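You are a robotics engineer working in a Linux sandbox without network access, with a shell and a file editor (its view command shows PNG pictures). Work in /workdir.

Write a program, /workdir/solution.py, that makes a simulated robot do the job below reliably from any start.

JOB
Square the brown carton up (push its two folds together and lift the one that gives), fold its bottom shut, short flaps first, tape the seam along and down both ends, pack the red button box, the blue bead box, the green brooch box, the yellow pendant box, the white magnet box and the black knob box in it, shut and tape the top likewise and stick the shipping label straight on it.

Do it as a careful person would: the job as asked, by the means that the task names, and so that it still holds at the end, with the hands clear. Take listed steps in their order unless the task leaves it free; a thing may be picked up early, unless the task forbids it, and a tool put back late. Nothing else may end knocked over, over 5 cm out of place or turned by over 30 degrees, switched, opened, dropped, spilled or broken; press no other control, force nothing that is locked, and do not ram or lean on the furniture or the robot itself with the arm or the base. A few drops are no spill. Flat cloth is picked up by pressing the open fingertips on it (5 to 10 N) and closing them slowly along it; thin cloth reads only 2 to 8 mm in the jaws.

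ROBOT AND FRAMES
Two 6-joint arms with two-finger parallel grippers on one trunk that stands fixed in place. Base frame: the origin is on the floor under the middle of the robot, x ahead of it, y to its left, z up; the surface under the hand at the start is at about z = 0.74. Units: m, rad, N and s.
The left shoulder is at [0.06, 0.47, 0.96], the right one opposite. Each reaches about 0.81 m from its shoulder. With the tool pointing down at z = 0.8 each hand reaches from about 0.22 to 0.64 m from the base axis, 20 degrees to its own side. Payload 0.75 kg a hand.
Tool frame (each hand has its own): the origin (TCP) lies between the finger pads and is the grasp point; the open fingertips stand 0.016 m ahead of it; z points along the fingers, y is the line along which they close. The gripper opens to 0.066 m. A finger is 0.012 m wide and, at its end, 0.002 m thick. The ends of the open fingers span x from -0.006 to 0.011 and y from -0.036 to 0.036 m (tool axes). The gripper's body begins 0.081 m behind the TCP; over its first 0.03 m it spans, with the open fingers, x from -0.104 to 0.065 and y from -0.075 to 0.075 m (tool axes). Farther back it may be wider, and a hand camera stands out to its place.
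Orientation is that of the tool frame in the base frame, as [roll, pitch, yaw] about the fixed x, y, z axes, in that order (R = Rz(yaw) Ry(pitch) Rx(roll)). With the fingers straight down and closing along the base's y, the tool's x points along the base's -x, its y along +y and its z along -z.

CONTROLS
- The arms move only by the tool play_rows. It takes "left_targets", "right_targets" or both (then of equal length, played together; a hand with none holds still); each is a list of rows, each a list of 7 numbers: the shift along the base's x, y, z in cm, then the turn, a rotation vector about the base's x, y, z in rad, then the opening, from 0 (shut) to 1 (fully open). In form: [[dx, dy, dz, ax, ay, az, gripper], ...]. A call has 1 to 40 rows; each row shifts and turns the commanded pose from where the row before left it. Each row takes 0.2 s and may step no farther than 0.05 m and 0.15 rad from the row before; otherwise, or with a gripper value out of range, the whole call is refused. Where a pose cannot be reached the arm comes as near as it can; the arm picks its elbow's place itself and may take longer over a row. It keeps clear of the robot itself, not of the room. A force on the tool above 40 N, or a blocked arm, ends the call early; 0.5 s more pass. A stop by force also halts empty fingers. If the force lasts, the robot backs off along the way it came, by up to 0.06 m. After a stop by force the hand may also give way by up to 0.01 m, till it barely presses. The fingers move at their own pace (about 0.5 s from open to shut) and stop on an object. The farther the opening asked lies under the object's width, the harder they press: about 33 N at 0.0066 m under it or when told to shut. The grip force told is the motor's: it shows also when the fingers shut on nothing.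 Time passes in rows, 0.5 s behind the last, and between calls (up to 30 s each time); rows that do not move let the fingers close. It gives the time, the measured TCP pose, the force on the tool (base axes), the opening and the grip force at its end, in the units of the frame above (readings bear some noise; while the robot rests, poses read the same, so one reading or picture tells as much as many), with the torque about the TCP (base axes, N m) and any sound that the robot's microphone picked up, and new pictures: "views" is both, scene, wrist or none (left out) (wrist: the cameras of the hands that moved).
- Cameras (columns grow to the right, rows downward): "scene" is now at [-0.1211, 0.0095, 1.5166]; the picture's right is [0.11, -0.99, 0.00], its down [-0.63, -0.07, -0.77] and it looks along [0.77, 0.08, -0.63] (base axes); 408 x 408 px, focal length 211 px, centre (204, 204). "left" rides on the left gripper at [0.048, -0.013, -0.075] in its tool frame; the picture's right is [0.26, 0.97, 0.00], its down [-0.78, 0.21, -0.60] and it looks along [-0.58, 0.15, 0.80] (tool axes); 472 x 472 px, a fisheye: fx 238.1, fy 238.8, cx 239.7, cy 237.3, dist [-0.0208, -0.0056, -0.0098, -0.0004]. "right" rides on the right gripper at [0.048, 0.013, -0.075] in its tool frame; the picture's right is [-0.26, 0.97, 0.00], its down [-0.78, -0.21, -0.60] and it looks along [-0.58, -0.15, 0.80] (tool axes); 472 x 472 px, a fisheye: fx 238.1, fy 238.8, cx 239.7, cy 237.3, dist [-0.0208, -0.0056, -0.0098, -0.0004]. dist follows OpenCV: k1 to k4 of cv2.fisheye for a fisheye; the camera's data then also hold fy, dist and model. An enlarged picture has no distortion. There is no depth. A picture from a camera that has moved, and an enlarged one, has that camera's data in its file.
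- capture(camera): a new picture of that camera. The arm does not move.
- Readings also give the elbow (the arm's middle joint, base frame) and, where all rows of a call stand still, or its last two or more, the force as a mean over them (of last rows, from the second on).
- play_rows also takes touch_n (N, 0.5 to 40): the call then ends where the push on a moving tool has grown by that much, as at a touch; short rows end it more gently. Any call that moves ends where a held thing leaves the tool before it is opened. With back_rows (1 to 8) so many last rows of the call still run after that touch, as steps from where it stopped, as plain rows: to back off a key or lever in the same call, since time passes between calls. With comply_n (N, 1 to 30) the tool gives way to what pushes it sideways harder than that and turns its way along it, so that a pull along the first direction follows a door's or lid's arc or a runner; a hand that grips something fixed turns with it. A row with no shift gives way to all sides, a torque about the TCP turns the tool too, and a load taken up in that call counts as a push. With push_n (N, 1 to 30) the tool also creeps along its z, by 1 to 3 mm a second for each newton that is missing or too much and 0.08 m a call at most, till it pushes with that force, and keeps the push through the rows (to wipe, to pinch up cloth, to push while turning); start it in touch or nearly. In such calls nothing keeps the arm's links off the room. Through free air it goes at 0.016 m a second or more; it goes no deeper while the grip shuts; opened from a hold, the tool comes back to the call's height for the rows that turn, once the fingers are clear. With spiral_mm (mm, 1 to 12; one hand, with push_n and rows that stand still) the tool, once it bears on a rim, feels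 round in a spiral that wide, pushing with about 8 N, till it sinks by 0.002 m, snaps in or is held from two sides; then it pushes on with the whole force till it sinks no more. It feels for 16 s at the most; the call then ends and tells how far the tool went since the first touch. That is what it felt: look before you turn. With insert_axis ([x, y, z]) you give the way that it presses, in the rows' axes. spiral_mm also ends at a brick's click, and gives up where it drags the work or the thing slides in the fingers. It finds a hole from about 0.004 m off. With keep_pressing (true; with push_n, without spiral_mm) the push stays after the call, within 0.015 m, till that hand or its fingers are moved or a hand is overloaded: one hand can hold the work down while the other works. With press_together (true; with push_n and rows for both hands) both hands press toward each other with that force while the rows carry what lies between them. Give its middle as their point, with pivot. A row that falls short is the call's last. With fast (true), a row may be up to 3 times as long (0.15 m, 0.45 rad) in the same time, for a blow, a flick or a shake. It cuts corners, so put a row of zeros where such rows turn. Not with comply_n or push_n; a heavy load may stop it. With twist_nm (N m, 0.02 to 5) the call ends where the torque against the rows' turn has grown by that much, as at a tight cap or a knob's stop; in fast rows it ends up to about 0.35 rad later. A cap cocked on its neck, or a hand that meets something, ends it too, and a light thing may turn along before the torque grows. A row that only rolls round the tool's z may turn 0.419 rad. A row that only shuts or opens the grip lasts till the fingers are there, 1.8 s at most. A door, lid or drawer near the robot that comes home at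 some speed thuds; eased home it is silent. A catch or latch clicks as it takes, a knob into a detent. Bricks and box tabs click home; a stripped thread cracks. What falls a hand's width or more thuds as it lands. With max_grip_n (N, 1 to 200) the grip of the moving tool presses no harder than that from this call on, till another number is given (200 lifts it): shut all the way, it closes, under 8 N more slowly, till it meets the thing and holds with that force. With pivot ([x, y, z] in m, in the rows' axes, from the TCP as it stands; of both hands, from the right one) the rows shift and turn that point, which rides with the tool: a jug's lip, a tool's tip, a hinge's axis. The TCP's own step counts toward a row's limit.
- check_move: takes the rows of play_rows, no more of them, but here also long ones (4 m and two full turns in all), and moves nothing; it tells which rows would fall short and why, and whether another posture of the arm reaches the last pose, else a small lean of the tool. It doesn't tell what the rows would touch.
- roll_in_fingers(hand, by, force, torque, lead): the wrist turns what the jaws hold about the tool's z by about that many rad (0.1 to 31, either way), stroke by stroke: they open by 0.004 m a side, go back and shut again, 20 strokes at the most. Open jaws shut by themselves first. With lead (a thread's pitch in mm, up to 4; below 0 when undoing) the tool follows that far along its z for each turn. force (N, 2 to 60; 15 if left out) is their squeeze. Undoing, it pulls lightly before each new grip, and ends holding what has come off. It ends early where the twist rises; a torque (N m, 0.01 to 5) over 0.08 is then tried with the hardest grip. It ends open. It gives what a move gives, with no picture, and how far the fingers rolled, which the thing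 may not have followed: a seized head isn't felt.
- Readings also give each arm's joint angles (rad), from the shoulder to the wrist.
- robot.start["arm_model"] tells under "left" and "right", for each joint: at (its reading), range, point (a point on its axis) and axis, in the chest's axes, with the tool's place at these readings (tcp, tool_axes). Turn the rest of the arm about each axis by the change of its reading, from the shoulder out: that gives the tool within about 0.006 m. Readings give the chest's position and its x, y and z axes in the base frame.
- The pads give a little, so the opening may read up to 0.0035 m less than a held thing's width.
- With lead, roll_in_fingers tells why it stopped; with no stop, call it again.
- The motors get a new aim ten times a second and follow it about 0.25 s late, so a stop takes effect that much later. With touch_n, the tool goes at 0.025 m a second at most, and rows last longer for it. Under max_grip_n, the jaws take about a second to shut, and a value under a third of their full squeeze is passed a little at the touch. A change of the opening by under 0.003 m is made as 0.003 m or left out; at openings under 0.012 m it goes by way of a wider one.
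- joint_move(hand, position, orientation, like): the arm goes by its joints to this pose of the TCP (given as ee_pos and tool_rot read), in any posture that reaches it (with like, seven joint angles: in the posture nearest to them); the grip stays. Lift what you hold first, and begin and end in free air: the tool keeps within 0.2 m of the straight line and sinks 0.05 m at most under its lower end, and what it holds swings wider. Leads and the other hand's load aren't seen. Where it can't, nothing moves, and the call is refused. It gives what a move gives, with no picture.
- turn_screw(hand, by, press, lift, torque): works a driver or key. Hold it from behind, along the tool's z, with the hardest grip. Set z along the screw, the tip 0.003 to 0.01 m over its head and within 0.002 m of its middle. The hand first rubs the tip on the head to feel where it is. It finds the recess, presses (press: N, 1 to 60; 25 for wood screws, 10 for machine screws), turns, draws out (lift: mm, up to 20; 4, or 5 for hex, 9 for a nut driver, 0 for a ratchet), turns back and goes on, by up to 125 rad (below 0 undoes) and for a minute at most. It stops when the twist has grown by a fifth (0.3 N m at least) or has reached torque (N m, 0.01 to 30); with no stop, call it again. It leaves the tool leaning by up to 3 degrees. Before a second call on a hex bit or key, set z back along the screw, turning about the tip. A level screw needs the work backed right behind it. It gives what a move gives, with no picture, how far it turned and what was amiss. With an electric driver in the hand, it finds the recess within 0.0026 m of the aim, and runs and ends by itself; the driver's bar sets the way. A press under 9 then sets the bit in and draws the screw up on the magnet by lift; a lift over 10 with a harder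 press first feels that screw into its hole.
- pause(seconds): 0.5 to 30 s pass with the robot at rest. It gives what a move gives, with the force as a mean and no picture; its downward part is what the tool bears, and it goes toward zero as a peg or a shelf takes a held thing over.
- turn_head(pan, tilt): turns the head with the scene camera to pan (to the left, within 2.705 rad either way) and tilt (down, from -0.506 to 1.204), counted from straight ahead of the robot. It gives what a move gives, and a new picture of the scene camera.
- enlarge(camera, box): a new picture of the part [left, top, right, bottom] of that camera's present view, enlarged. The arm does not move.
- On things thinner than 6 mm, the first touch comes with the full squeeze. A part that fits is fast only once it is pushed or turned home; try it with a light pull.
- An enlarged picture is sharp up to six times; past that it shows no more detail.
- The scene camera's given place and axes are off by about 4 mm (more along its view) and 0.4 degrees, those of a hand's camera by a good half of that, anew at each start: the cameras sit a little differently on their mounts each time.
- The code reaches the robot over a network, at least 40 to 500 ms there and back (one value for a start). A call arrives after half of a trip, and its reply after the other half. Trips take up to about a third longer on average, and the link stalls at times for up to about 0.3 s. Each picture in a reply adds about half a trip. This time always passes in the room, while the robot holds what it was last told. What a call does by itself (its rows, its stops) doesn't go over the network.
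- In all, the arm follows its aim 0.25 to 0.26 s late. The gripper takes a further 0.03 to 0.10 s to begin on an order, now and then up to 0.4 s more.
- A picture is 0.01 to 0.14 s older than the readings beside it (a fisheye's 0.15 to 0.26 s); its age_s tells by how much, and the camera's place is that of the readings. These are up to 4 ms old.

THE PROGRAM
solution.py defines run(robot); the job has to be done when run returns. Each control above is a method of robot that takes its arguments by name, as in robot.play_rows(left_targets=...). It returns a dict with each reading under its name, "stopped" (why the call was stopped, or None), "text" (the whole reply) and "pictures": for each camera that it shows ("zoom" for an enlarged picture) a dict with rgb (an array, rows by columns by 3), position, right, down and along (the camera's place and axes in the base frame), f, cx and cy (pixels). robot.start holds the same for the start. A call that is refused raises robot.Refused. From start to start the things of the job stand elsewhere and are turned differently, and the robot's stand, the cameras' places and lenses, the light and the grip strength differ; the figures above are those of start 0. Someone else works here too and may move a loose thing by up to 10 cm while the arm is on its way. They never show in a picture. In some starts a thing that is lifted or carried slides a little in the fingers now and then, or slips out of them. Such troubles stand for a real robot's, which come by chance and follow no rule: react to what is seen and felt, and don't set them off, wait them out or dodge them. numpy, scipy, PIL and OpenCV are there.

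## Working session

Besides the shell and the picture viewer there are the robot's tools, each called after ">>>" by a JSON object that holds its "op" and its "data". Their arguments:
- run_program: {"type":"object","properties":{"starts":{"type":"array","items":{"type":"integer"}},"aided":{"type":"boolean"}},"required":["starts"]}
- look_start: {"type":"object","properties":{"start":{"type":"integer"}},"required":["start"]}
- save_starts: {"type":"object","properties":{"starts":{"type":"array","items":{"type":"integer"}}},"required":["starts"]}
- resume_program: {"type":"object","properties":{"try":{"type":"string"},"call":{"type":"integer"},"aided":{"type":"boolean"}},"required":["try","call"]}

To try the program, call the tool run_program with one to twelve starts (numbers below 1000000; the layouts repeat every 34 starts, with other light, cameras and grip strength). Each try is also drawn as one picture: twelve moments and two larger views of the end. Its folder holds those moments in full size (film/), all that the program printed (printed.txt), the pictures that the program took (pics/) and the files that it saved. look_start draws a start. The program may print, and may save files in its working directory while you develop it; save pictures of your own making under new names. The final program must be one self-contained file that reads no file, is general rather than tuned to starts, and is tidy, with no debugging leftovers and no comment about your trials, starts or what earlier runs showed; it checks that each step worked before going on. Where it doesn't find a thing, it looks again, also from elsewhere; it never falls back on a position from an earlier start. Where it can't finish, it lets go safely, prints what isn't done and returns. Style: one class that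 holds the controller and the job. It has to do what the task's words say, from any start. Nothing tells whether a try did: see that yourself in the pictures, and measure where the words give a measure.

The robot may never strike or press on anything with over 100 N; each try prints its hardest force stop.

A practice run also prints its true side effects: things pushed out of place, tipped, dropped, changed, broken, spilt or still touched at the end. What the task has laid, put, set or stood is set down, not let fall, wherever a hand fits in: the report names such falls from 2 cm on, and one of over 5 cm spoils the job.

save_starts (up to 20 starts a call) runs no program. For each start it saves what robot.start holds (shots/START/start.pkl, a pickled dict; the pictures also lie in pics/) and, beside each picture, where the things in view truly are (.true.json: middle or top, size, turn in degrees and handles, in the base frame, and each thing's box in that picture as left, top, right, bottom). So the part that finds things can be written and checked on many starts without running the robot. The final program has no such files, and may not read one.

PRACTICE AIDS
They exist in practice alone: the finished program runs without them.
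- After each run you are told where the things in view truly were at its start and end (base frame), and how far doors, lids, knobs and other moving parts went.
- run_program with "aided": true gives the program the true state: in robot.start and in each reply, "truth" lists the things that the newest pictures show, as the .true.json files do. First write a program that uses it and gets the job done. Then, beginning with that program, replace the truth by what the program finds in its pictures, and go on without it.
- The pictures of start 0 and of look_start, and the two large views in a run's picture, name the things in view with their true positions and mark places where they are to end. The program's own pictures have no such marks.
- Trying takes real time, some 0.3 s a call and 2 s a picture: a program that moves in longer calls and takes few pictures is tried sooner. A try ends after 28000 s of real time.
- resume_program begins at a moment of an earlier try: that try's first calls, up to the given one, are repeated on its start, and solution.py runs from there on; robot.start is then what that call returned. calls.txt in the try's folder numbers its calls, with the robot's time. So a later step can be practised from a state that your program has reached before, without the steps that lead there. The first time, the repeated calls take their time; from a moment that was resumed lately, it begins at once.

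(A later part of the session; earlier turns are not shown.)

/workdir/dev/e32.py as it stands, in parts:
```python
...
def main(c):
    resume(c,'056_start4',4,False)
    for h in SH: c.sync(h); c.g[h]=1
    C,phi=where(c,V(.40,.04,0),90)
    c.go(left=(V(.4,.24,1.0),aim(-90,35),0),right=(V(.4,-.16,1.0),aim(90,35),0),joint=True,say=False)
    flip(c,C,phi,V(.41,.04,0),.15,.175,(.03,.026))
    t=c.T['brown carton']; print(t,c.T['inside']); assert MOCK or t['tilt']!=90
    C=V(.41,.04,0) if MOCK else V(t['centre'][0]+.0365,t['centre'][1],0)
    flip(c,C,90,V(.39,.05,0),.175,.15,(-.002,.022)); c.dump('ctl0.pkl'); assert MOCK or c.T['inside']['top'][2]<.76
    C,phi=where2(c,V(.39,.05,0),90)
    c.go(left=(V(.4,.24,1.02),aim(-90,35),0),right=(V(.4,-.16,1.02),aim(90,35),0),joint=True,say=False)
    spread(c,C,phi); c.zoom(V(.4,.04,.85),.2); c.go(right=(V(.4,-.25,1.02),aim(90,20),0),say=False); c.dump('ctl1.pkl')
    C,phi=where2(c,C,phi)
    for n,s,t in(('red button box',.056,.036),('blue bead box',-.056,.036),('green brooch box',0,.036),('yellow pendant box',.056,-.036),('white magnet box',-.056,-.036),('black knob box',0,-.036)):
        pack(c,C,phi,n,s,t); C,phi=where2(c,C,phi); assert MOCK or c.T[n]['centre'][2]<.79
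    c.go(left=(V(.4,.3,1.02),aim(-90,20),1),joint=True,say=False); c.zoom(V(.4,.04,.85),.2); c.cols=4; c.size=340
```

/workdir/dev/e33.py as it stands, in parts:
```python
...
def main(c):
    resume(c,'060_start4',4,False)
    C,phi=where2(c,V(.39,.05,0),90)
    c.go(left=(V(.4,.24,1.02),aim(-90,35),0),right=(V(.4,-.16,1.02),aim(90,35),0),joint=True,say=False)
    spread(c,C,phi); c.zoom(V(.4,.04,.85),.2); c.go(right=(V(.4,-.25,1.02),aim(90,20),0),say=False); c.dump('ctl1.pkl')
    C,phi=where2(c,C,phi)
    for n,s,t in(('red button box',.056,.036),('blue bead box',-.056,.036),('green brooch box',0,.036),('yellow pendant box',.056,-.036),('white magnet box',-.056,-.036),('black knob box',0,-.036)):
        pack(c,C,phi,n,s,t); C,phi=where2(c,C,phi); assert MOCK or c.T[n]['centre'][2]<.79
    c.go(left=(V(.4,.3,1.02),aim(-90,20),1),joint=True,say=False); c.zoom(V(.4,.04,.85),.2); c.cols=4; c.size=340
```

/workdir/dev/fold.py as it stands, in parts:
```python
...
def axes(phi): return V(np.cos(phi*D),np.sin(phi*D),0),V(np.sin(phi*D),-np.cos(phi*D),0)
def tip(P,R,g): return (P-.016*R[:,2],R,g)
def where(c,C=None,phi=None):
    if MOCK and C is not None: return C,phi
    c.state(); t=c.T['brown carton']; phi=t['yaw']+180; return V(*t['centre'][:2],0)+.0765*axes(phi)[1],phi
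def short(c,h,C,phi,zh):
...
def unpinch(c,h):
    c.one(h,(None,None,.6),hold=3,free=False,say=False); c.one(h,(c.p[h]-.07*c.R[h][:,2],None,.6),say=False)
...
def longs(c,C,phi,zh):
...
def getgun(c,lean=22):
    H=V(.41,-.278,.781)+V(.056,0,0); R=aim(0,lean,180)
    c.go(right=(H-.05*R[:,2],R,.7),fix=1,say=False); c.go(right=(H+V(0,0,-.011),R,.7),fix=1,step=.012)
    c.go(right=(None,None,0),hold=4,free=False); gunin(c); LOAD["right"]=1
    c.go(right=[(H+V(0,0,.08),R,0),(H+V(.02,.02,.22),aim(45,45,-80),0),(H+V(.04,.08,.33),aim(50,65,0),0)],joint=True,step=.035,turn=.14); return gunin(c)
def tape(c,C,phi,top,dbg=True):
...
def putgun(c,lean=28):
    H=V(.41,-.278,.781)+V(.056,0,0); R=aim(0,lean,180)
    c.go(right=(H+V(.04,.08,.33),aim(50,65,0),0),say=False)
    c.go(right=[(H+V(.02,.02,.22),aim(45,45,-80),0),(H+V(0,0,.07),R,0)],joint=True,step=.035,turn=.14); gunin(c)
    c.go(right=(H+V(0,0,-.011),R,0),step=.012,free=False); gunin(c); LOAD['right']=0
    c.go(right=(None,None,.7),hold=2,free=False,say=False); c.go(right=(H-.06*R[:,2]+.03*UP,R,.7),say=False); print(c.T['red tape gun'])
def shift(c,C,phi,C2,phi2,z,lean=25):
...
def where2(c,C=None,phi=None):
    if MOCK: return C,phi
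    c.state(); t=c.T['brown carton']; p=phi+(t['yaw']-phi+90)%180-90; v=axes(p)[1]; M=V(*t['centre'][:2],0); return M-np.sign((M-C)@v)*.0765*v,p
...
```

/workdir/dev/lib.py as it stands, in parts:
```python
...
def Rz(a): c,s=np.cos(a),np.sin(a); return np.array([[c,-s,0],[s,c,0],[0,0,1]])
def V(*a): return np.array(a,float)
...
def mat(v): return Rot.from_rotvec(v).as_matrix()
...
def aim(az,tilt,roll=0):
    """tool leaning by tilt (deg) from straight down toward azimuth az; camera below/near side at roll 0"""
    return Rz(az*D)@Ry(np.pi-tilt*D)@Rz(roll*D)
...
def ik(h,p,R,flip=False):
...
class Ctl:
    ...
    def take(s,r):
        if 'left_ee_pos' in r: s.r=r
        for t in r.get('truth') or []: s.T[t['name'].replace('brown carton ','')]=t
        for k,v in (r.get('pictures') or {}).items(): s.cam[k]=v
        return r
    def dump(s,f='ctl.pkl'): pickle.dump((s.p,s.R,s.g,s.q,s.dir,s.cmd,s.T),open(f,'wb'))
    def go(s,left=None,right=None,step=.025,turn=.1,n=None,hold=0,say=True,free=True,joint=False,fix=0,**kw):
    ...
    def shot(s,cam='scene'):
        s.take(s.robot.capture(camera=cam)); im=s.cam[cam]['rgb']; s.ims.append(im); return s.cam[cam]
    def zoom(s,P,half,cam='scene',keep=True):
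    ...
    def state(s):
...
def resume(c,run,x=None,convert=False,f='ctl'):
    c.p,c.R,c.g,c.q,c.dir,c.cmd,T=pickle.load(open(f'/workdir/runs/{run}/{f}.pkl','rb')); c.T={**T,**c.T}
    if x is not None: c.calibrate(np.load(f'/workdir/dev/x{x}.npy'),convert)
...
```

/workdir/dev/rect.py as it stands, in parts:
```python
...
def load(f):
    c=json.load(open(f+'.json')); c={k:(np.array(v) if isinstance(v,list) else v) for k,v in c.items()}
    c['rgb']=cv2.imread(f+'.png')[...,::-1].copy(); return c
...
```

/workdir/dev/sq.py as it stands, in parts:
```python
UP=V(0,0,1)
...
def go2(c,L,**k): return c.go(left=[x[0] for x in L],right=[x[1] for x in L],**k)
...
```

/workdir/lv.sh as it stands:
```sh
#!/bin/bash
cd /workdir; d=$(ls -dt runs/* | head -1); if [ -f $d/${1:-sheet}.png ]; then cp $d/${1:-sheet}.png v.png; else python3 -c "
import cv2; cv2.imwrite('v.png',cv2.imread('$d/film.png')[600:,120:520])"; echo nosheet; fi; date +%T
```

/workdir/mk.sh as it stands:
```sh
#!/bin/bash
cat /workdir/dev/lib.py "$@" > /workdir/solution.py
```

View /workdir/v.png

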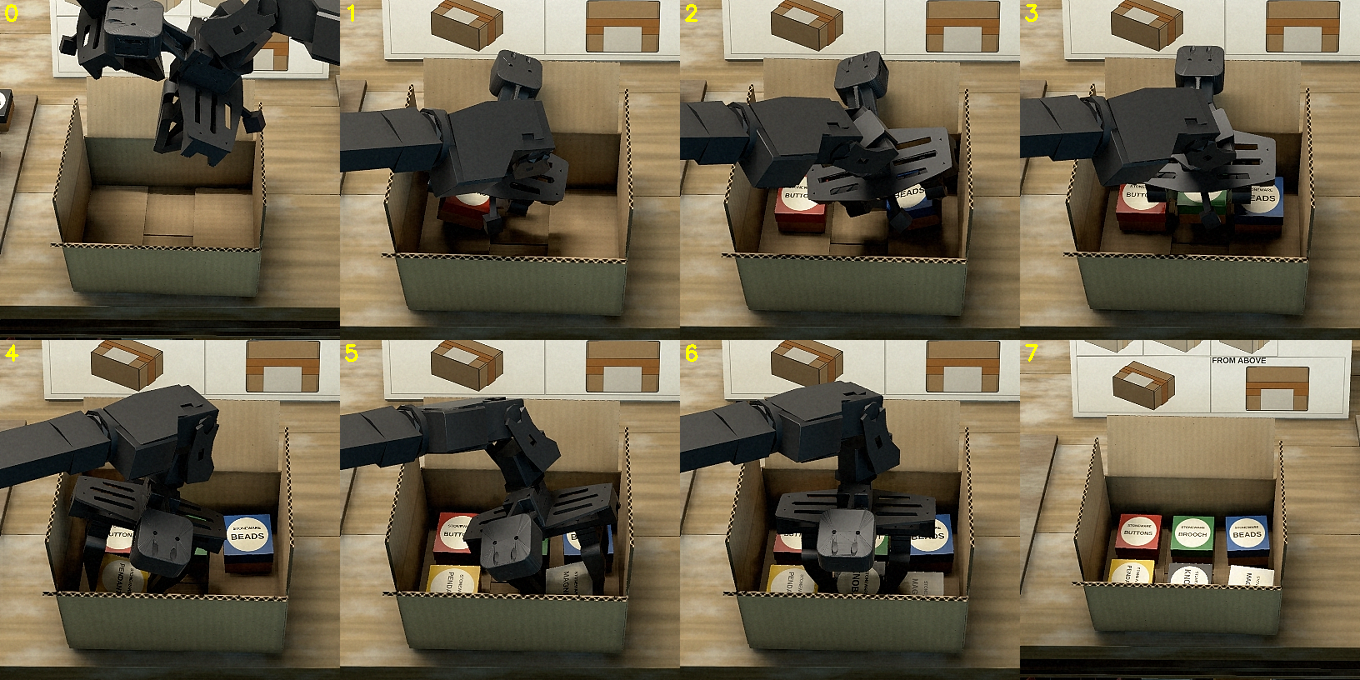

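```bash
cd /workdir
tail -1 runs/061_start4/calls.txt
cat >> dev/fold.py <<'E'
def shut1(c,C,phi,zh,a0,lift):
    u,v=axes(phi); H=C+.103*u+(zh-.004)*UP
    def at(a,r=.05,out=0):
        t=a*D; lean=45-15*np.clip((a-60)/60,0,1)
        return tip(H+.005*v+r*(np.cos(t)*UP-np.sin(t)*u)+(np.cos(t)*u+np.sin(t)*UP)*(.004+out),aim(phi+180,lean),1)
    c.go(left=at(0,.12,.04),joint=True,say=False); c.go(left=at(0,.055,.025),fix=1,say=False)
    c.go(left=[at(a) for a in range(0,136,15)],free=False,step=.012); c.state()
    c.go(left=[at(a,.055,.01) for a in(105,75,45)]+[at(10,.12,.01)],say=False); C,phi=lift(c,C,phi); u,v=axes(phi)
    H=C-.073*v+zh*UP; R0=aim(phi+180,45); G=tip(H+.066*u-.002*v,R0,0)[0]; E=.075*(np.cos(a0*D)*UP+np.sin(a0*D)*v)
    c.go(left=(G+E+.035*UP+.03*u,R0,.6),fix=1,say=False)
    c.go(left=[(G+E-.018*UP+.02*u,R0,.6),(G+.05*UP+.015*u,R0,.5),(G+.025*UP,R0,.45),(G,R0,.45)],free=False,step=.012); c.state()
    c.go(left=(None,None,0),hold=4,free=False,max_grip_n=200); c.state(); c.zoom(C+zh*UP,.2)
    K=C-.103*u+(zh-.004)*UP
    def at(a,r=.042,out=0):
        t=a*D; return tip(K+.015*v+r*(np.cos(t)*UP+np.sin(t)*u)+(.007+out)*(np.sin(t)*UP-np.cos(t)*u),aim(phi,45),.4)
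    c.go(right=at(0,.12,.04),joint=True,say=False); c.go(right=at(0,.055,.025),fix=1,say=False)
    c.go(right=[at(a,.055-.015*a/105) for a in range(0,106,15)],free=False,step=.012); c.state()
    def rot(a):
        Q=mat(u*a*D); return (H+Q@(G-H),Q@R0,0)
    c.go(left=[rot(a) for a in(10,20,30,40,50)],free=False,step=.012,turn=.08); c.state(); c.zoom(C+zh*UP,.2)
    c.go(right=[at(60,.05,.02),at(20,.09,.04)],step=.015,say=False)
    K=C+.073*v+zh*UP
    def at(a,r=.05,out=0):
        t=a*D; P=r*(np.cos(t)*UP-np.sin(t)*v)+(.008+out)*(np.sin(t)*UP+np.cos(t)*v)
        if a<0: P=.075*(np.cos(t)*UP-np.sin(t)*v)-.02*UP+(.008+out)*v
        return tip(K-.03*u+P,aim(phi,45),0)
    a=at(a0,.055,.022); c.go(right=[tip(K-.12*u+.12*UP,aim(phi,45),0),(a[0]+.045*UP-.03*u,None,0),a],fix=1,say=False)
    c.go(right=[at(a,.055-.01*max(a,0)/90) for a in np.linspace(a0,100,10)],free=False,step=.012); c.state()
    c.go(right=[at(a,.05,.005) for a in(75,45,25)]+[at(15,.1,.03)],say=False)
    c.go(left=[rot(a) for a in(40,30,20)],free=False,step=.012,turn=.08,say=False); c.go(left=(None,None,.4),hold=2,free=False,say=False)
    Q=mat(u*20*D); c.go(left=(c.p['left']+Q@(.1*UP+.04*u),None,.4),say=False); c.state(); c.zoom(C+zh*UP,.2)
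E
cat > dev/e34.py <<'E'
LIMIT=900
def main(c):
    resume(c,'061_start4',4,False); C,phi=where2(c,V(.39,.046,0),90); zh=.84
    shut1(c,C,phi,zh,-33,where2); C,phi=where2(c,C,phi); c.dump('ctl0.pkl'); assert MOCK or c.T['front top flap']['now']>30
    shift(c,C,phi,V(.41,.03,0),150,.805); C,phi=where2(c,V(.41,.03,0),150)
    longs(c,C,phi,zh); C,phi=where(c,C,phi); c.dump('ctl1.pkl')
    c.go(right=(V(.36,-.2,1.0),aim(90,5),.7),joint=True,say=False); c.take(c.robot.turn_head(pan=-.5,tilt=.75)); c.shot(); c.zoom(V(.5,-.407,.82),.11); c.take(c.robot.turn_head(pan=0,tilt=.75))
    getgun(c,25); c.dump('ctl2.pkl'); tape(c,C,phi,.843); putgun(c); c.cols=4; c.size=340
E
python3 - <<'E'
s=open('/workdir/dev/fold.py').read()
s=s.replace("""    c.state(); t=c.T['brown carton']; phi=t['yaw']+180; return V(*t['centre'][:2],0)+.0765*axes(phi)[1],phi""","""    return where2(c,C,phi)""")
open('/workdir/dev/fold.py','w').write(s)
E
./mk.sh dev/sq.py dev/fold.py dev/e34.py; timeout 100 python3 dev/mock.py 4 061_start4 2>&1 | tail -13
```

```text
347 449.7 s enlarge
WARN ['tape:332', 'main:449'] gap 0.040 joint step (np.float64(0.33952001002816884), 'left', np.float64(0.40833060375885))
WARN ['to:326', 'tape:334'] gap 0.074 joint step (np.float64(0.3703706479433965), 'right', np.float64(0.19269746744334215))
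WARN ['tape:339', 'main:449'] gap 0.087 joint step (np.float64(0.33618243425483274), 'right', np.float64(0.3166843954529176))
mock ok 144 s 92 calls
```

>>> {"op": "resume_program", "data": {"try": "061_start4", "call": 347, "aided": true}}

```text
start 4: the program crashed; ended at 496 s after 33 calls; force stops 1, the hardest at 42 N; side effects: none; picture: runs/062_start4/film.png
truly, at the start (base frame, m): red button box middle [0.395, 0.397, 0.769], turned -87.0 degrees; brown carton inside top [0.423, 0.1, 0.818], turned -90.0 degrees; blue bead box middle [0.395, 0.303, 0.769], turned -94.0 degrees; green brooch box middle [0.485, 0.397, 0.769], turned -89.0 degrees; yellow pendant box middle [0.485, 0.303, 0.769], turned -87.0 degrees; white magnet box middle [0.575, 0.397, 0.769], turned -94.0 degrees; black knob box middle [0.575, 0.303, 0.769], turned -89.0 degrees; shipping label middle [0.5, -0.407, 0.827], turned -90.0 degrees; brown carton back bottom flap middle [0.379, -0.05, 0.751], turned to 0.0 degrees (shut 90.0, open 0.0); brown carton front bottom flap middle [0.379, 0.1, 0.742], turned to 0.0 degrees (shut 90.0, open 0.0); brown carton left bottom flap middle [0.383, 0.13, 0.748], turned to 0.0 degrees (shut 90.0, open 0.0); brown carton back wall middle [0.466, -0.05, 0.751], turned to 178.0 degrees (shut 90.0, open 0.0); brown carton left wall middle [0.465, 0.13, 0.748], turned to 2.0 degrees (shut 90.0, open 0.0); brown carton back top flap middle [0.552, -0.05, 0.751], turned to 0.0 degrees (shut 90.0, open 0.0); brown carton front top flap middle [0.552, 0.1, 0.742], turned to 0.0 degrees (shut 90.0, open 0.0); brown carton left top flap middle [0.548, 0.13, 0.748], turned to 0.0 degrees (shut 90.0, open 0.0)
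truly, at the end (base frame, m): brown carton middle [0.439, -0.104, 0.79], turned -133.0 degrees; red button box middle [0.455, -0.025, 0.764], turned -132.0 degrees; brown carton inside top [0.383, -0.052, 0.748], turned -133.0 degrees; blue bead box middle [0.373, -0.131, 0.764], turned -128.0 degrees; green brooch box middle [0.415, -0.078, 0.761], turned -132.0 degrees; yellow pendant box middle [0.4, 0.019, 0.764], turned 139.0 degrees; white magnet box middle [0.312, -0.092, 0.764], turned 138.0 degrees; black knob box middle [0.357, -0.034, 0.761], turned 136.0 degrees; shipping label middle [0.5, -0.407, 0.827], turned -90.0 degrees; brown carton front top flap middle [0.443, -0.108, 0.876], turned to -7.9 degrees (shut 90.0, open 0.0); brown carton left top flap middle [0.456, 0.027, 0.872], turned to -0.9 degrees (shut 90.0, open 0.0); brown carton back top flap middle [0.315, 0.011, 0.873], turned to -24.7 degrees (shut 90.0, open 0.0); brown carton right top flap middle [0.33, -0.108, 0.857], turned to 52.4 degrees (shut 90.0, open 0.0); brown carton left wall middle [0.456, 0.026, 0.79], turned to 89.6 degrees (shut 90.0, open 0.0); brown carton left bottom flap middle [0.43, -0.002, 0.745], turned to 89.8 degrees (shut 90.0, open 0.0); brown carton front bottom flap middle [0.411, -0.078, 0.742], turned to 90.1 degrees (shut 90.0, open 0.0)
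truly, parts that move: brown carton back bottom flap turns from 90 (shut) to 0 (open) degrees: 0 at the start, 0 to 90.2 on the way, 90.1 at the end; brown carton front bottom flap turns from 90 (shut) to 0 (open) degrees: 0 at the start, 0 to 90.2 on the way, 90.1 at the end; brown carton left bottom flap turns from 90 (shut) to 0 (open) degrees: 0 at the start, 0 to 89.9 on the way, 89.8 at the end; brown carton back wall turns from 90 (shut) to 0 (open) degrees: 178 at the start, 90.2 to 178 on the way, 90.4 at the end; brown carton left wall turns from 90 (shut) to 0 (open) degrees: 2 at the start, 2 to 89.8 on the way, 89.6 at the end; brown carton back top flap turns from 90 (shut) to 0 (open) degrees: 0 at the start, -70.2 to 1.3 on the way, -24.7 at the end; brown carton front top flap turns from 90 (shut) to 0 (open) degrees: 0 at the start, -69.1 to 2.5 on the way, -7.9 at the end; brown carton left top flap turns from 90 (shut) to 0 (open) degrees: 0 at the start, -0.9 to 3.8 on the way, -0.9 at the end
    C[0.466, 0.045, 0.79] yaw-91.0 tilt90 ftf=-33 in[0.389, 0.047, 0.748] -91.0 ltf=1 lw=90 rtf=-0 rw=90
t457 l[399 108 845] e[  3 -11  28] r3.5 F[-5  6 36]
    C[0.466, -0.014, 0.79] yaw-91.0 tilt90 btf=-33 bw=90 fbf=90 ftf=-33 in[0.389, -0.012, 0.748] -91.0 lbf=90 ltf=2 lw=90
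    C[0.466, -0.02, 0.79] yaw-92.0 tilt90 btf=-33 ftf=-33 in[0.389, -0.018, 0.748] -92.0 lbf=90 ltf=2 lw=90 rtf=-0 rw=90
t467 l[321  58 870] e[ 4 -5 19] r2.9 F[-5  7 21] w29.2/0
    C[0.485, -0.044, 0.79] yaw-101.0 tilt90 bbf=90 btf=-37 bw=90 in[0.41, -0.03, 0.748] -101.0 lbf=90 ltf=4 lw=90 rtf=-0
t470 l[331  59 872] e[14 -3 21] r4.0 F[ 4  1 16] w7.8/31
    C[0.466, -0.06, 0.792] yaw-108.0 tilt91 bbf=90 btf=-17 bw=90 in[0.394, -0.036, 0.749] -108.0 lbf=90 ltf=2 lw=90 rtf=-0
t476 r[403 -89 850] e[1 2 6] r1.1 F[2 0 7] w25.9/0
    C[0.466, -0.058, 0.79] yaw-108.0 tilt90 btf=-17 bw=90 fbf=90 ftf=-36 ltf=2 rbf=90 rtf=94 rw=90
t478 l[348  61 886] e[21 -1 37] r47.0 F[ 2 -3  5] w8.1/33
   STOP ['stopped in row 7 (left hand): the arm was blocked; the commanded pose is now the measured ']
    C[0.462, -0.068, 0.79] yaw-114.0 tilt85 btf=-17 bw=90 ftf=-36 in[0.389, -0.035, 0.754] -114.0 ltf=1 rbf=90 rtf=100 rw=90
t488 r[463 -77 909] e[ 47 -17  58] r8.0 F[-1 -1  0] w0.0/0
   STOP ['stopped in row 18 (right hand): the force on the tool passed its limit at 42 N (the readin']
    C[0.441, -0.08, 0.79] yaw-118.0 tilt86 bbf=90 btf=-17 bw=90 ftf=2 in[0.371, -0.043, 0.753] -118.0 lbf=90 ltf=2 lw=90 rtf=53 rw=90
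    [] stopped in row 7 (left hand): the arm was blocked; the commanded pose is now the measured one
    C[0.439, -0.104, 0.79] yaw-133.0 tilt90 btf=-25 bw=90 ftf=-8 in[0.383, -0.052, 0.748] -133.0 lbf=90 ltf=-1 lw=90 rtf=52
    C[0.439, -0.104, 0.79] yaw-133.0 tilt90 btf=-25 fbf=90 ftf=-8 in[0.383, -0.052, 0.748] -133.0 lbf=90 ltf=-1 lw=90 rtf=52
Traceback (most recent call last):
  File "solution.py", line 179, in run
    try: main(c)
         ~~~~^^^
  File "solution.py", line 445, in main
    shut1(c,C,phi,zh,-33,where2); C,phi=where2(c,C,phi); c.dump('ctl0.pkl'); assert MOCK or c.T['front top flap']['now']>30
                                                                                    ^^^^^^^^^^^^^^^^^^^^^^^^^^^^^^^^^^^^^^^
AssertionError
```

```bash
cd /workdir; ./lv.sh
```

```text
16:07:43
```

View /workdir/v.png

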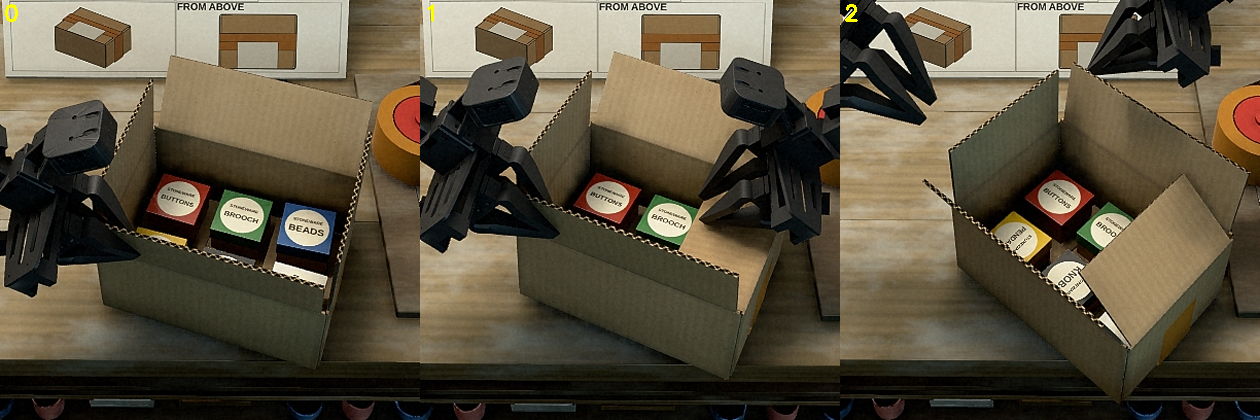

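```bash
cd /workdir
python3 - <<'E'
s=open('/workdir/dev/fold.py').read()
s+='''def unspread(c,C,phi,zh):
    u,v=axes(phi)
    def at(t,z,g): return [(C+k*(.04+(z-.05)*.5)*u-k*t*v+(zh+z)*UP,aim(phi+90+90*k,30),g) for k in(1,-1)]
    a=at(.103,.13,.85); c.go(left=a[0],right=a[1],joint=True,say=False); go2(c,[at(.103,.1,.85)],fix=1,say=False)
    go2(c,[at(.103,.053,.85),at(.09,.051,.4),at(.075,.05,0)],free=False,step=.012,n=2,hold=2,max_grip_n=200); c.state()
    c.go(left=(None,None,.7),hold=2,free=False,say=False); c.go(left=at(.08,.13,.7)[0],say=False); c.state()
'''
s=s.replace("""    K=C-.103*u+(zh-.004)*UP
    def at(a,r=.042,out=0):""","""    unpinch(c,'right'); K=C-.103*u+(zh-.004)*UP
    def at(a,r=.042,out=0):""")
open('/workdir/dev/fold.py','w').write(s)
s=open('/workdir/dev/e34.py').read()
s=s.replace("    shut1(c,C,phi,zh,-33,where2)","    unspread(c,C,phi,zh); C,phi=where2(c,C,phi); shut1(c,C,phi,zh,-12,where2)")
open('/workdir/dev/e34.py','w').write(s)
E
./mk.sh dev/sq.py dev/fold.py dev/e34.py; timeout 100 python3 dev/mock.py 4 061_start4 2>&1 | tail -13
```

```text
WARN ['tape:332', 'main:455'] gap 0.040 joint step (np.float64(0.3395200100281456), 'left', np.float64(0.40833060375888663))
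WARN ['to:326', 'tape:334'] gap 0.074 joint step (np.float64(0.37037064794339664), 'right', np.float64(0.19269746744333924))
WARN ['tape:339', 'main:455'] gap 0.087 joint step (np.float64(0.3361824342548333), 'right', np.float64(0.3166843954529151))
mock ok 153 s 102 calls
```

>>> {"op": "resume_program", "data": {"try": "061_start4", "call": 347, "aided": true}}

```text
start 4: the program ran to its end; ended at 629 s after 135 calls; force stops 0; side effects: none; picture: runs/063_start4/film.png
truly, at the start (base frame, m): red button box middle [0.395, 0.397, 0.769], turned -87.0 degrees; brown carton inside top [0.423, 0.1, 0.818], turned -90.0 degrees; blue bead box middle [0.395, 0.303, 0.769], turned -94.0 degrees; green brooch box middle [0.485, 0.397, 0.769], turned -89.0 degrees; yellow pendant box middle [0.485, 0.303, 0.769], turned -87.0 degrees; white magnet box middle [0.575, 0.397, 0.769], turned -94.0 degrees; black knob box middle [0.575, 0.303, 0.769], turned -89.0 degrees; shipping label middle [0.5, -0.407, 0.827], turned -90.0 degrees; brown carton back bottom flap middle [0.379, -0.05, 0.751], turned to 0.0 degrees (shut 90.0, open 0.0); brown carton front bottom flap middle [0.379, 0.1, 0.742], turned to 0.0 degrees (shut 90.0, open 0.0); brown carton left bottom flap middle [0.383, 0.13, 0.748], turned to 0.0 degrees (shut 90.0, open 0.0); brown carton back wall middle [0.466, -0.05, 0.751], turned to 178.0 degrees (shut 90.0, open 0.0); brown carton left wall middle [0.465, 0.13, 0.748], turned to 2.0 degrees (shut 90.0, open 0.0); brown carton back top flap middle [0.552, -0.05, 0.751], turned to 0.0 degrees (shut 90.0, open 0.0); brown carton front top flap middle [0.552, 0.1, 0.742], turned to 0.0 degrees (shut 90.0, open 0.0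); brown carton left top flap middle [0.548, 0.13, 0.748], turned to 0.0 degrees (shut 90.0, open 0.0)
truly, at the end (base frame, m): brown carton middle [0.453, 0.101, 0.79], turned -31.0 degrees; blue bead box middle [0.492, 0.031, 0.764], turned -27.0 degrees; white magnet box middle [0.458, -0.035, 0.764], turned -123.0 degrees; shipping label middle [0.5, -0.407, 0.827], turned -90.0 degrees; red tape gun middle [0.502, -0.257, 0.781], turned -1.0 degrees; tape board middle [0.505, -0.335, 0.746], turned -90.0 degrees; brown carton front top flap middle [0.434, 0.068, 0.838], turned to 90.2 degrees (shut 90.0, open 0.0); label feeder middle [0.526, -0.407, 0.789], turned -90.0 degrees; brown carton left top flap middle [0.355, 0.07, 0.834], turned to 89.9 degrees (shut 90.0, open 0.0); brown carton back top flap middle [0.395, 0.001, 0.838], turned to 90.2 degrees (shut 90.0, open 0.0); brown carton right top flap middle [0.473, 0.0, 0.834], turned to 89.9 degrees (shut 90.0, open 0.0); brown carton left wall middle [0.322, 0.089, 0.79], turned to 89.5 degrees (shut 90.0, open 0.0); brown carton back wall middle [0.376, -0.032, 0.79], turned to 90.5 degrees (shut 90.0, open 0.0); brown carton right wall middle [0.506, -0.02, 0.79], turned to 89.5 degrees (shut 90.0, open 0.0); order board middle [0.485, 0.35, 0.746], turned -90.0 degrees; carton leaflet middle [0.765, 0.025, 0.873], turned -90.0 degrees
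truly, parts that move: brown carton back bottom flap turns from 90 (shut) to 0 (open) degrees: 0 at the start, 0 to 90 on the way, 90 at the end; brown carton front bottom flap turns from 90 (shut) to 0 (open) degrees: 0 at the start, 0 to 90.2 on the way, 90.1 at the end; brown carton left bottom flap turns from 90 (shut) to 0 (open) degrees: 0 at the start, 0 to 89.8 on the way, 89.8 at the end; brown carton back wall turns from 90 (shut) to 0 (open) degrees: 178 at the start, 90.2 to 178 on the way, 90.5 at the end; brown carton left wall turns from 90 (shut) to 0 (open) degrees: 2 at the start, 2 to 89.8 on the way, 89.5 at the end; brown carton back top flap turns from 90 (shut) to 0 (open) degrees: 0 at the start, -33.3 to 90.2 on the way, 90.2 at the end; brown carton front top flap turns from 90 (shut) to 0 (open) degrees: 0 at the start, -32.8 to 90.2 on the way, 90.2 at the end; brown carton left top flap turns from 90 (shut) to 0 (open) degrees: 0 at the start, 0 to 106.4 on the way, 89.9 at the end
088, -0.045, -8)  s -117 lat -3 z -45 dq [21.  6.  1.  7. 16. 59.] q5 0.47
    ['heard: rip'] None
(-0.088, -0.004, -8)  s -112 lat -2 z 0 dq [18. 11.  3.  9.  8. 52.] q5 0.51
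(-0.09, 0.022, -8)  s -95 lat -1 z 24 dq [ 9.  0.  7.  4. -9. -1.] q5 0.56
(-0.097, 0.018, -8)  s -100 lat -0 z 19 dq [0. 0. 0. 0. 0. 0.] q5 0.57
    ['heard: rip'] None
(-0.097, -0.018, -10)  s -93 lat 8 z 8 dq [  3.  35.  -3. -24.  14. -42.] q5 0.54
    ['heard: rip, rip, rip'] None
(-0.01, -0.018, -12)  s -7 lat 7 z 7 dq [ -3.  37.  -4. -26.  12. -12.] q5 0.40
    C[0.452, 0.096, 0.79] yaw-30.0 tilt90 btf=90 bw=90 ftf=90 ltf=90 lw=90 rtf=90 rw=90
    ['heard: rip, rip'] None
(0.05, -0.018, -12)  s 56 lat 8 z 7 dq [-11.  36.   1. -11.  20. -25.] q5 0.27
    ['heard: rip'] None
(0.098, -0.018, -5)  s 104 lat 5 z 5 dq [-12.  37.   0.  54.  13. -68.] q5 0.07
    C[0.452, 0.096, 0.79] yaw-30.0 tilt90 btf=90 bw=90 ftf=90 ltf=90 lw=90 rtf=90 rw=90
   gun in tool [ 41. -14.   7.] [-45.   1. -30.] beta 23.4 yaw 1.4
(0.098, 0.018, -5)  s 101 lat -1 z 18 dq [0. 0. 0. 0. 0. 0.] q5 0.09
(0.105, 0.018, 55)  s 106 lat 1 z 20 dq [0. 0. 0. 0. 0. 0.] q5 0.82
   gun in tool [ 37. -15.   8.] [-47.   1. -32.] beta 25.1 yaw 0.8
    C[0.452, 0.096, 0.79] yaw-30.0 tilt90 btf=90 bw=90 ftf=90 ltf=90 lw=90 rtf=90 rw=90
t599 l[439  36 858] e[ 3 -2 14] r1.8 F[-1  3 12]
(0.126, -0.006, 55)  s 121 lat 1 z -10 dq [0. 0. 0. 0. 0. 0.] q5 0.86
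(0.088, -0.006, 55)  s 109 lat 2 z 5 dq [-26.  18.  14. -17.   3.  -1.] q5 0.81
(0.088, -0.04, 55)  s 111 lat 13 z 0 dq [-40.  37.  19.  34.  -0.  49.] q5 0.82
    C[0.454, 0.094, 0.79] yaw-30.0 tilt90 btf=90 bw=90 ftf=90 ltf=90 lw=90 rtf=90 rw=90
(0.125, -0.04, 55)  s 128 lat -0 z -40 dq [0. 0. 0. 0. 0. 0.] q5 0.88
(0.16, -0.02, 50)  s 163 lat 4 z -16 dq [0. 0. 0. 0. 0. 0.] q5 0.85
(0.17, 0.04, 30)  s 165 lat -3 z 41 dq [0. 0. 0. 0. 0. 0.] q5 0.66
    C[0.454, 0.094, 0.79] yaw-30.0 tilt90 btf=90 bw=90 ftf=90 ltf=90 lw=90 rtf=90 rw=90
    ['heard: snap'] None
    C[0.453, 0.101, 0.79] yaw-31.0 tilt90 btf=90 bw=90 ftf=90 ltf=90 lw=90 rtf=90 rw=90
t624 r[ 466 -279  850] e[ 0 -1 -1] r0.2 F[ 2  1 -1] w21.8/33
   gun in tool [ 38. -19.   4.] [-49.  -1. -28.] beta 20.4 yaw -0.9
t626 r[ 464 -279  772] e[-2 -1  2] r0.4 F[-6 -2  7] w21.8/33
   gun in tool [ 38. -18.   9.] [-46.  -1. -34.] beta 26.9 yaw -0.2
{'name': 'red tape gun', 'centre': [0.502, -0.257, 0.781], 'size': [0.307, 0.125, 0.058], 'yaw': -1.0, 'tilt': 0, 'foot_top_z': [0.752, 0.81], 'handles': [[0.408, -0.272, 0.781]]}
```

```bash
cd /workdir; ./lv.sh
```

```text
16:14:13
```

View /workdir/v.png

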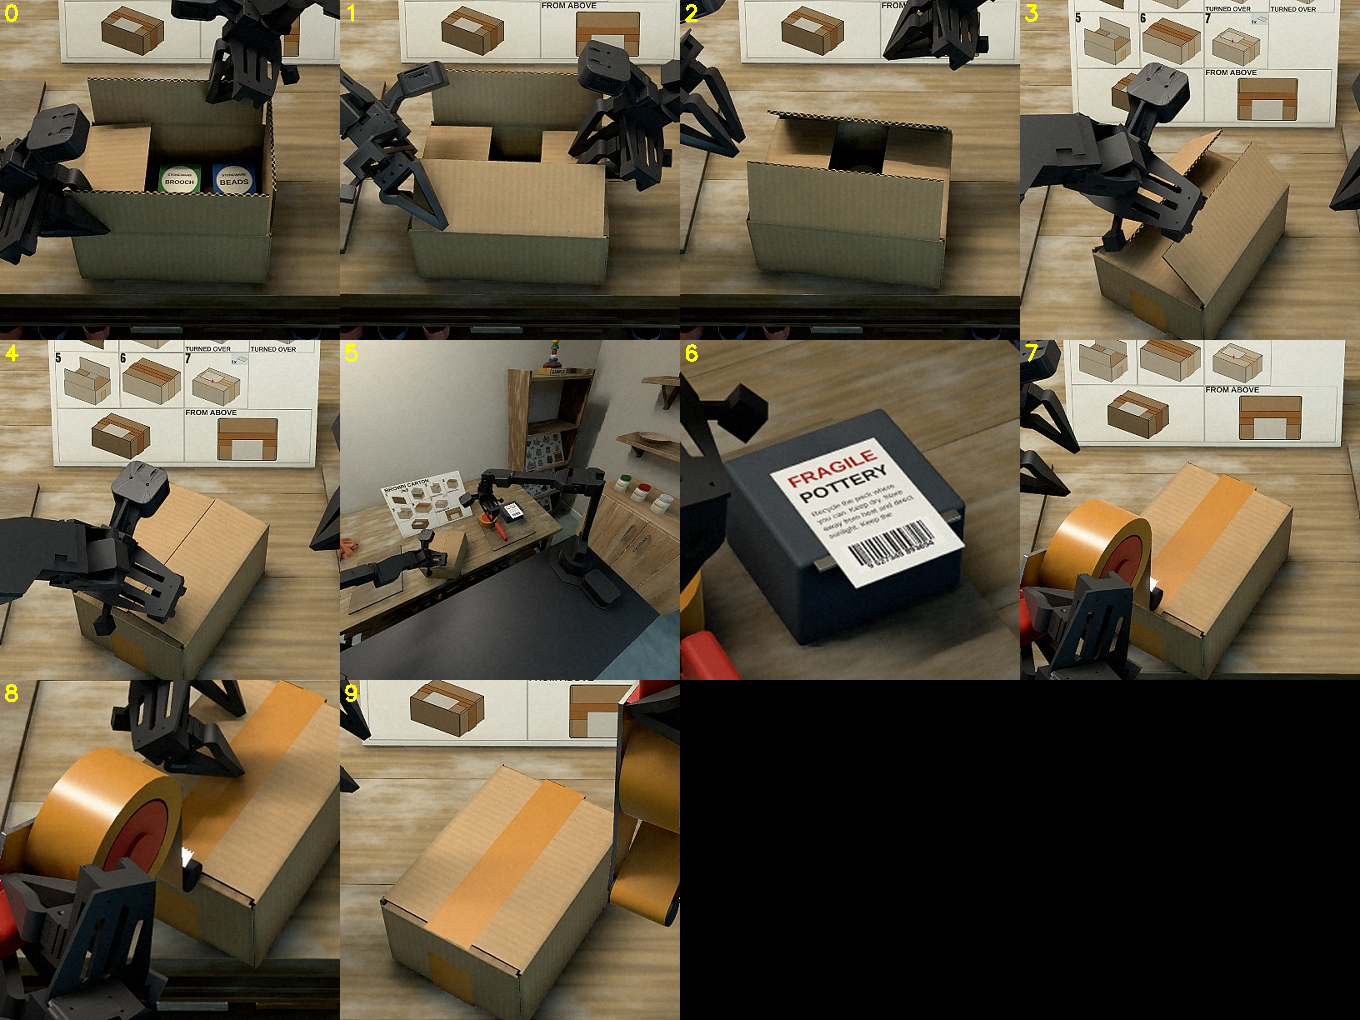

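```bash
cd /workdir
tail -1 runs/063_start4/calls.txt; grep -n "" runs/063_start4/printed.txt | head -42 | cut -c1-170; python3 - <<'E'
import pickle
T=pickle.load(open('/workdir/runs/063_start4/ctl.pkl','rb'))[-1]
for k in T:
    if 'label' in k or 'board' in k: print(T[k])
E
```

```text
482 629.1 s play_rows
1:    C[0.466, 0.045, 0.79] yaw-91.0 tilt90 ftf=-33 in[0.389, 0.047, 0.748] -91.0 ltf=1 lw=90 rtf=-0 rw=90
2:t457 l[313  87 894] e[-2  0  4] r0.4 F[-9  6  5] w2.2/33 r[468   3 895] e[ 4 -2  5] r0.7 F[14  9  0] w2.2/32
3:    C[0.466, 0.046, 0.79] yaw-91.0 tilt90 btf=0 bw=90 ftf=0 in[0.39, 0.047, 0.748] -91.0 ltf=1 lw=90 rtf=-0 rw=90
4:    C[0.466, 0.046, 0.79] yaw-91.0 tilt90 btf=-14 fbf=90 ftf=0 in[0.39, 0.047, 0.748] -91.0 ltf=1 rbf=90 rtf=-0 rw=90
5:    C[0.466, 0.046, 0.79] yaw-91.0 tilt90 btf=-14 fbf=90 ftf=0 in[0.39, 0.047, 0.748] -91.0 ltf=1 rbf=90 rtf=-0 rw=90
6:t468 l[406 110 843] e[ 10 -10  26] r4.5 F[-1  0 24]
7:    C[0.466, 0.046, 0.79] yaw-91.0 tilt90 btf=-14 fbf=90 ftf=-0 in[0.389, 0.047, 0.748] -91.0 lbf=90 ltf=106 lw=90 rtf=-0
8:    C[0.466, 0.046, 0.79] yaw-91.0 tilt90 btf=-14 fbf=90 ftf=0 in[0.389, 0.047, 0.748] -91.0 ltf=54 rbf=90 rtf=-0 rw=90
9:t476 l[315 123 855] e[-1 -3  3] r1.0 F[ 2 -2  6] w30.3/0
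10:    C[0.466, 0.046, 0.79] yaw-91.0 tilt90 btf=-14 bw=90 ftf=0 in[0.389, 0.047, 0.748] -91.0 lbf=90 ltf=88 lw=90 rtf=-0
11:t478 l[314 123 854] e[-2 -3  2] r0.8 F[ 1 -1  7] w2.6/33
12:    C[0.467, 0.046, 0.79] yaw-91.0 tilt90 btf=-3 bw=90 ftf=0 in[0.39, 0.047, 0.748] -91.0 lbf=90 ltf=82 lw=90 rtf=-0
13:t489 r[406 -25 855] e[ 2  2 12] r1.2 F[4 5 6] w26.3/0
14:    C[0.466, 0.046, 0.79] yaw-91.0 tilt90 btf=-2 bw=90 fbf=90 ftf=-11 lbf=90 ltf=83 lw=90 rbf=90 rtf=88 rw=90
15:t492 l[328 126 849] e[3 0 0] r1.9 F[-4  3  1] w3.3/33
16:    C[0.466, 0.047, 0.79] yaw-92.0 tilt90 btf=48 bw=90 fbf=90 ftf=-11 lbf=90 ltf=90 lw=90 rbf=90 rtf=92 rw=90
17:t501 r[420   7 859] e[3 1 7] r1.3 F[2 2 8] w0.0/23
18:    C[0.462, 0.044, 0.79] yaw-93.0 tilt90 btf=50 bw=90 ftf=88 ltf=90 lw=90 rtf=90 rw=90
19:    C[0.469, 0.039, 0.79] yaw-96.0 tilt90 btf=18 bw=90 ftf=39 ltf=86 lw=90 rtf=85 rw=90
20:    C[0.469, 0.039, 0.79] yaw-96.0 tilt90 btf=18 bw=90 ftf=39 ltf=86 lw=90 rtf=85 rw=90
21:t516 l[464 135 821] e[ 9 10  2] r1.5 F[14  0 -2] r[327 -37 817] e[-4 -7 -3] r1.0 F[-12 -16   6]
22:    C[0.471, 0.042, 0.79] yaw-95.0 tilt90 btf=18 bw=90 ftf=39 ltf=86 lw=90 rtf=85 rw=90
23:t519 l[368 125 820] e[4 6 0] r0.9 F[3 5 1] r[467 -75 816] e[ 11 -17  -3] r1.5 F[ -6 -16   2]
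24:    C[0.454, 0.092, 0.79] yaw-30.0 tilt90 btf=18 bw=90 ftf=38 ltf=86 lw=90 rtf=85 rw=90
25:    C[0.45, 0.092, 0.79] yaw-30.0 tilt90 btf=18 bw=90 ftf=38 ltf=86 lw=90 rtf=85 rw=90
26:t530 l[422  63 858] e[ 1 -4 11] r1.5 F[ 2 -2  6] w0.0/26 r[404 -13 858] e[ 3  3 10] r1.6 F[3 1 9] w0.0/26
27:    C[0.452, 0.096, 0.79] yaw-30.0 tilt90 btf=90 bw=90 ftf=90 ltf=90 lw=90 rtf=90 rw=90
28:    C[0.452, 0.096, 0.79] yaw-30.0 tilt90 btf=45 bw=90 ftf=47 ltf=87 lw=90 rtf=87 rw=90
29:t541 l[352  63 862] e[ 5 -5 16] r2.6 F[-2 -1 12]
30:    C[0.452, 0.096, 0.79] yaw-30.0 tilt90 btf=83 bw=90 ftf=86 ltf=89 lw=90 rtf=89 rw=90
31:    C[0.452, 0.096, 0.79] yaw-30.0 tilt90 btf=83 bw=90 ftf=86 ltf=89 lw=90 rtf=89 rw=90
32:t554 r[ 469 -276  772] e[3 2 2] r0.5 F[-5 -2  3] w45.9/0
33:t555 r[ 469 -277  771] e[3 1 1] r0.5 F[8 3 4] w46.2/1
34:t556 r[ 465 -278  771] e[-1  0  1] r0.3 F[7 2 2] w21.8/33
35:   gun in tool [ 38. -19.   7.] [-47.  -2. -32.] beta 25.0 yaw 0.1
36:t561 r[ 502 -198 1114] e[-4  0  3] r0.7 F[ 0 -1 -8] w21.8/33
37:   gun in tool [ 40. -14.   7.] [-44.   3. -33.] beta 25.3 yaw 0.2
38:   gun in tool [ 40. -14.   7.] [-44.   3. -33.] beta 25.3 yaw 0.2
39:   gun in tool [ 41. -15.   8.] [-43.   3. -32.] beta 25.4 yaw -0.7
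40:   gun in tool [ 41. -15.   8.] [-43.   2. -32.] beta 25.5 yaw 0.1
41:    ['heard: rip'] None
42:(-0.088, -0.045, -8)  s -117 lat -3 z -45 dq [21.  6.  1.  7. 16. 59.] q5 0.47
{'name': 'shipping label', 'centre': [0.5, -0.407, 0.827], 'size': [0.076, 0.114, 0.0], 'yaw': -90.0, 'tilt': 0, 'foot_top_z': [0.826, 0.828]}
{'name': 'order board', 'centre': [0.485, 0.35, 0.746], 'size': [0.2, 0.28, 0.012], 'yaw': -90.0, 'tilt': 0, 'foot_top_z': [0.74, 0.752]}
{'name': 'tape board', 'centre': [0.505, -0.335, 0.746], 'size': [0.28, 0.33, 0.012], 'yaw': -90.0, 'tilt': 0, 'foot_top_z': [0.74, 0.752]}
{'name': 'label feeder', 'centre': [0.526, -0.407, 0.789], 'size': [0.12, 0.118, 0.075], 'yaw': -90.0, 'tilt': 0, 'foot_top_z': [0.752, 0.827]}
```

```bash
cd /workdir; cat > dev/e35.py <<'E'
def main(c):
    resume(c,'063_start4',4,False); C,phi=where2(c,V(.414,.035,0),149); u,v=axes(phi); top=.842
    def lab(): c.shot(); c.ims.pop(); t=c.T['shipping label']; print('   ',t['centre'],t['yaw'],t['tilt'],t['foot_top_z'],t['size'])
    c.take(c.robot.turn_head(pan=-.3,tilt=.8))
    M=V(.5,-.407,.827); K=V(-.052,-.03,0); R=aim(60,78,90); G=M+K
    c.go(right=(V(.40,-.45,.98),aim(60,30,90),.3),joint=True,say=False)
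    c.go(right=(G-.07*R[:,2]+.01*UP,R,.3),joint=True,say=False); c.go(right=(G-.04*R[:,2],R,.3),fix=1); c.shot('right')
    c.go(right=(G,R,.3),step=.01,fix=1); c.shot('right'); c.go(right=(None,None,0),hold=3,free=False); c.zoom(M,.12); lab()
    c.go(right=(G+V(-.04,0,.008),R,0),step=.008); lab(); c.go(right=(G+V(-.08,0,.06),R,0),step=.012); lab(); c.shot('right'); c.zoom(M+V(-.08,0,.06),.12)
    Q=Rz((phi-180)*D); R=Q@R; G=C-.03*v+top*UP+Q@K
    c.go(right=(G+.07*UP,R,0),fix=1); lab(); c.shot('right'); c.zoom(C+.88*UP,.14); c.dump('ctl0.pkl')
    c.go(right=(G+.03*UP,R,0),step=.008); lab(); c.go(right=(G+.008*UP,R,0),step=.005); lab(); c.zoom(C+.85*UP,.14)
    RL=aim(phi+120,30,0); P=C-.03*v+top*UP
    c.go(left=tip(P-.02*u+.05*UP,RL,0),joint=True,fix=1,say=False); c.go(left=tip(P-.02*u-.008*UP,RL,0),step=.008,free=False); lab()
    c.go(right=(None,None,.2),hold=2); lab(); c.go(right=(G-.06*R[:,2]+.0*UP,R,.2),step=.008); lab(); c.zoom(C+.85*UP,.14)
    c.go(left=tip(P+.045*u-.008*UP,RL,0),step=.008,free=False); c.go(left=tip(P+.1*UP+.1*v,RL,0)); lab(); c.zoom(C+.85*UP,.14); c.cols=4; c.size=380
E
./mk.sh dev/sq.py dev/fold.py dev/e35.py; timeout 100 python3 dev/mock.py 4 063_start4 2>&1 | tail -5; python3 -c "
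import sys; sys.path.insert(0,'dev')
from lib import *
print(aim(60,78,90), ik('right',V(.448,-.437,.827),aim(60,78,90)), ik('right',V(.35,-.35,.827),aim(60,78,90)),ik('right',V(.34,0,.85),aim(30,78,90)))"
```

```text
    ~~~~^^^^^^^^^^^^^^^^^^^^^^^^^^^^
  File "/workdir/solution.py", line 114, in go
    assert okq(q1),(h,p+(p1-p)*t,q1)
           ~~~^^^^
AssertionError: ('right', array([ 0.3516, -0.1885,  0.9009]), array([ 0.7745,  0.2732,  2.6099,  3.1722,  1.103 , -1.5788]))
[[-0.866   0.104   0.4891]
 [ 0.5     0.1801  0.8471]
 [-0.      0.9781 -0.2079]] [-0.4395  0.679   2.1723  1.5906  1.3462 -1.2739] [-0.2517  0.6294  2.6001  1.8596  1.3857 -1.657 ] [ 1.282   0.6981  1.9208 -2.2208  1.0067 -1.9892]
```

```bash
cd /workdir; sed -i "s/    c.go(right=(G+.07\*UP,R,0),fix=1); lab()/    c.go(right=[(V(.40,-.42,1.0),None,0),(G+.13*UP,R,0)],joint=True); c.go(right=(G+.07*UP,R,0),fix=1); lab()/" dev/e35.py; ./mk.sh dev/sq.py dev/fold.py dev/e35.py; timeout 100 python3 dev/mock.py 4 063_start4 2>&1 | tail -5
```

```text
mock ok 49 s 41 calls
```

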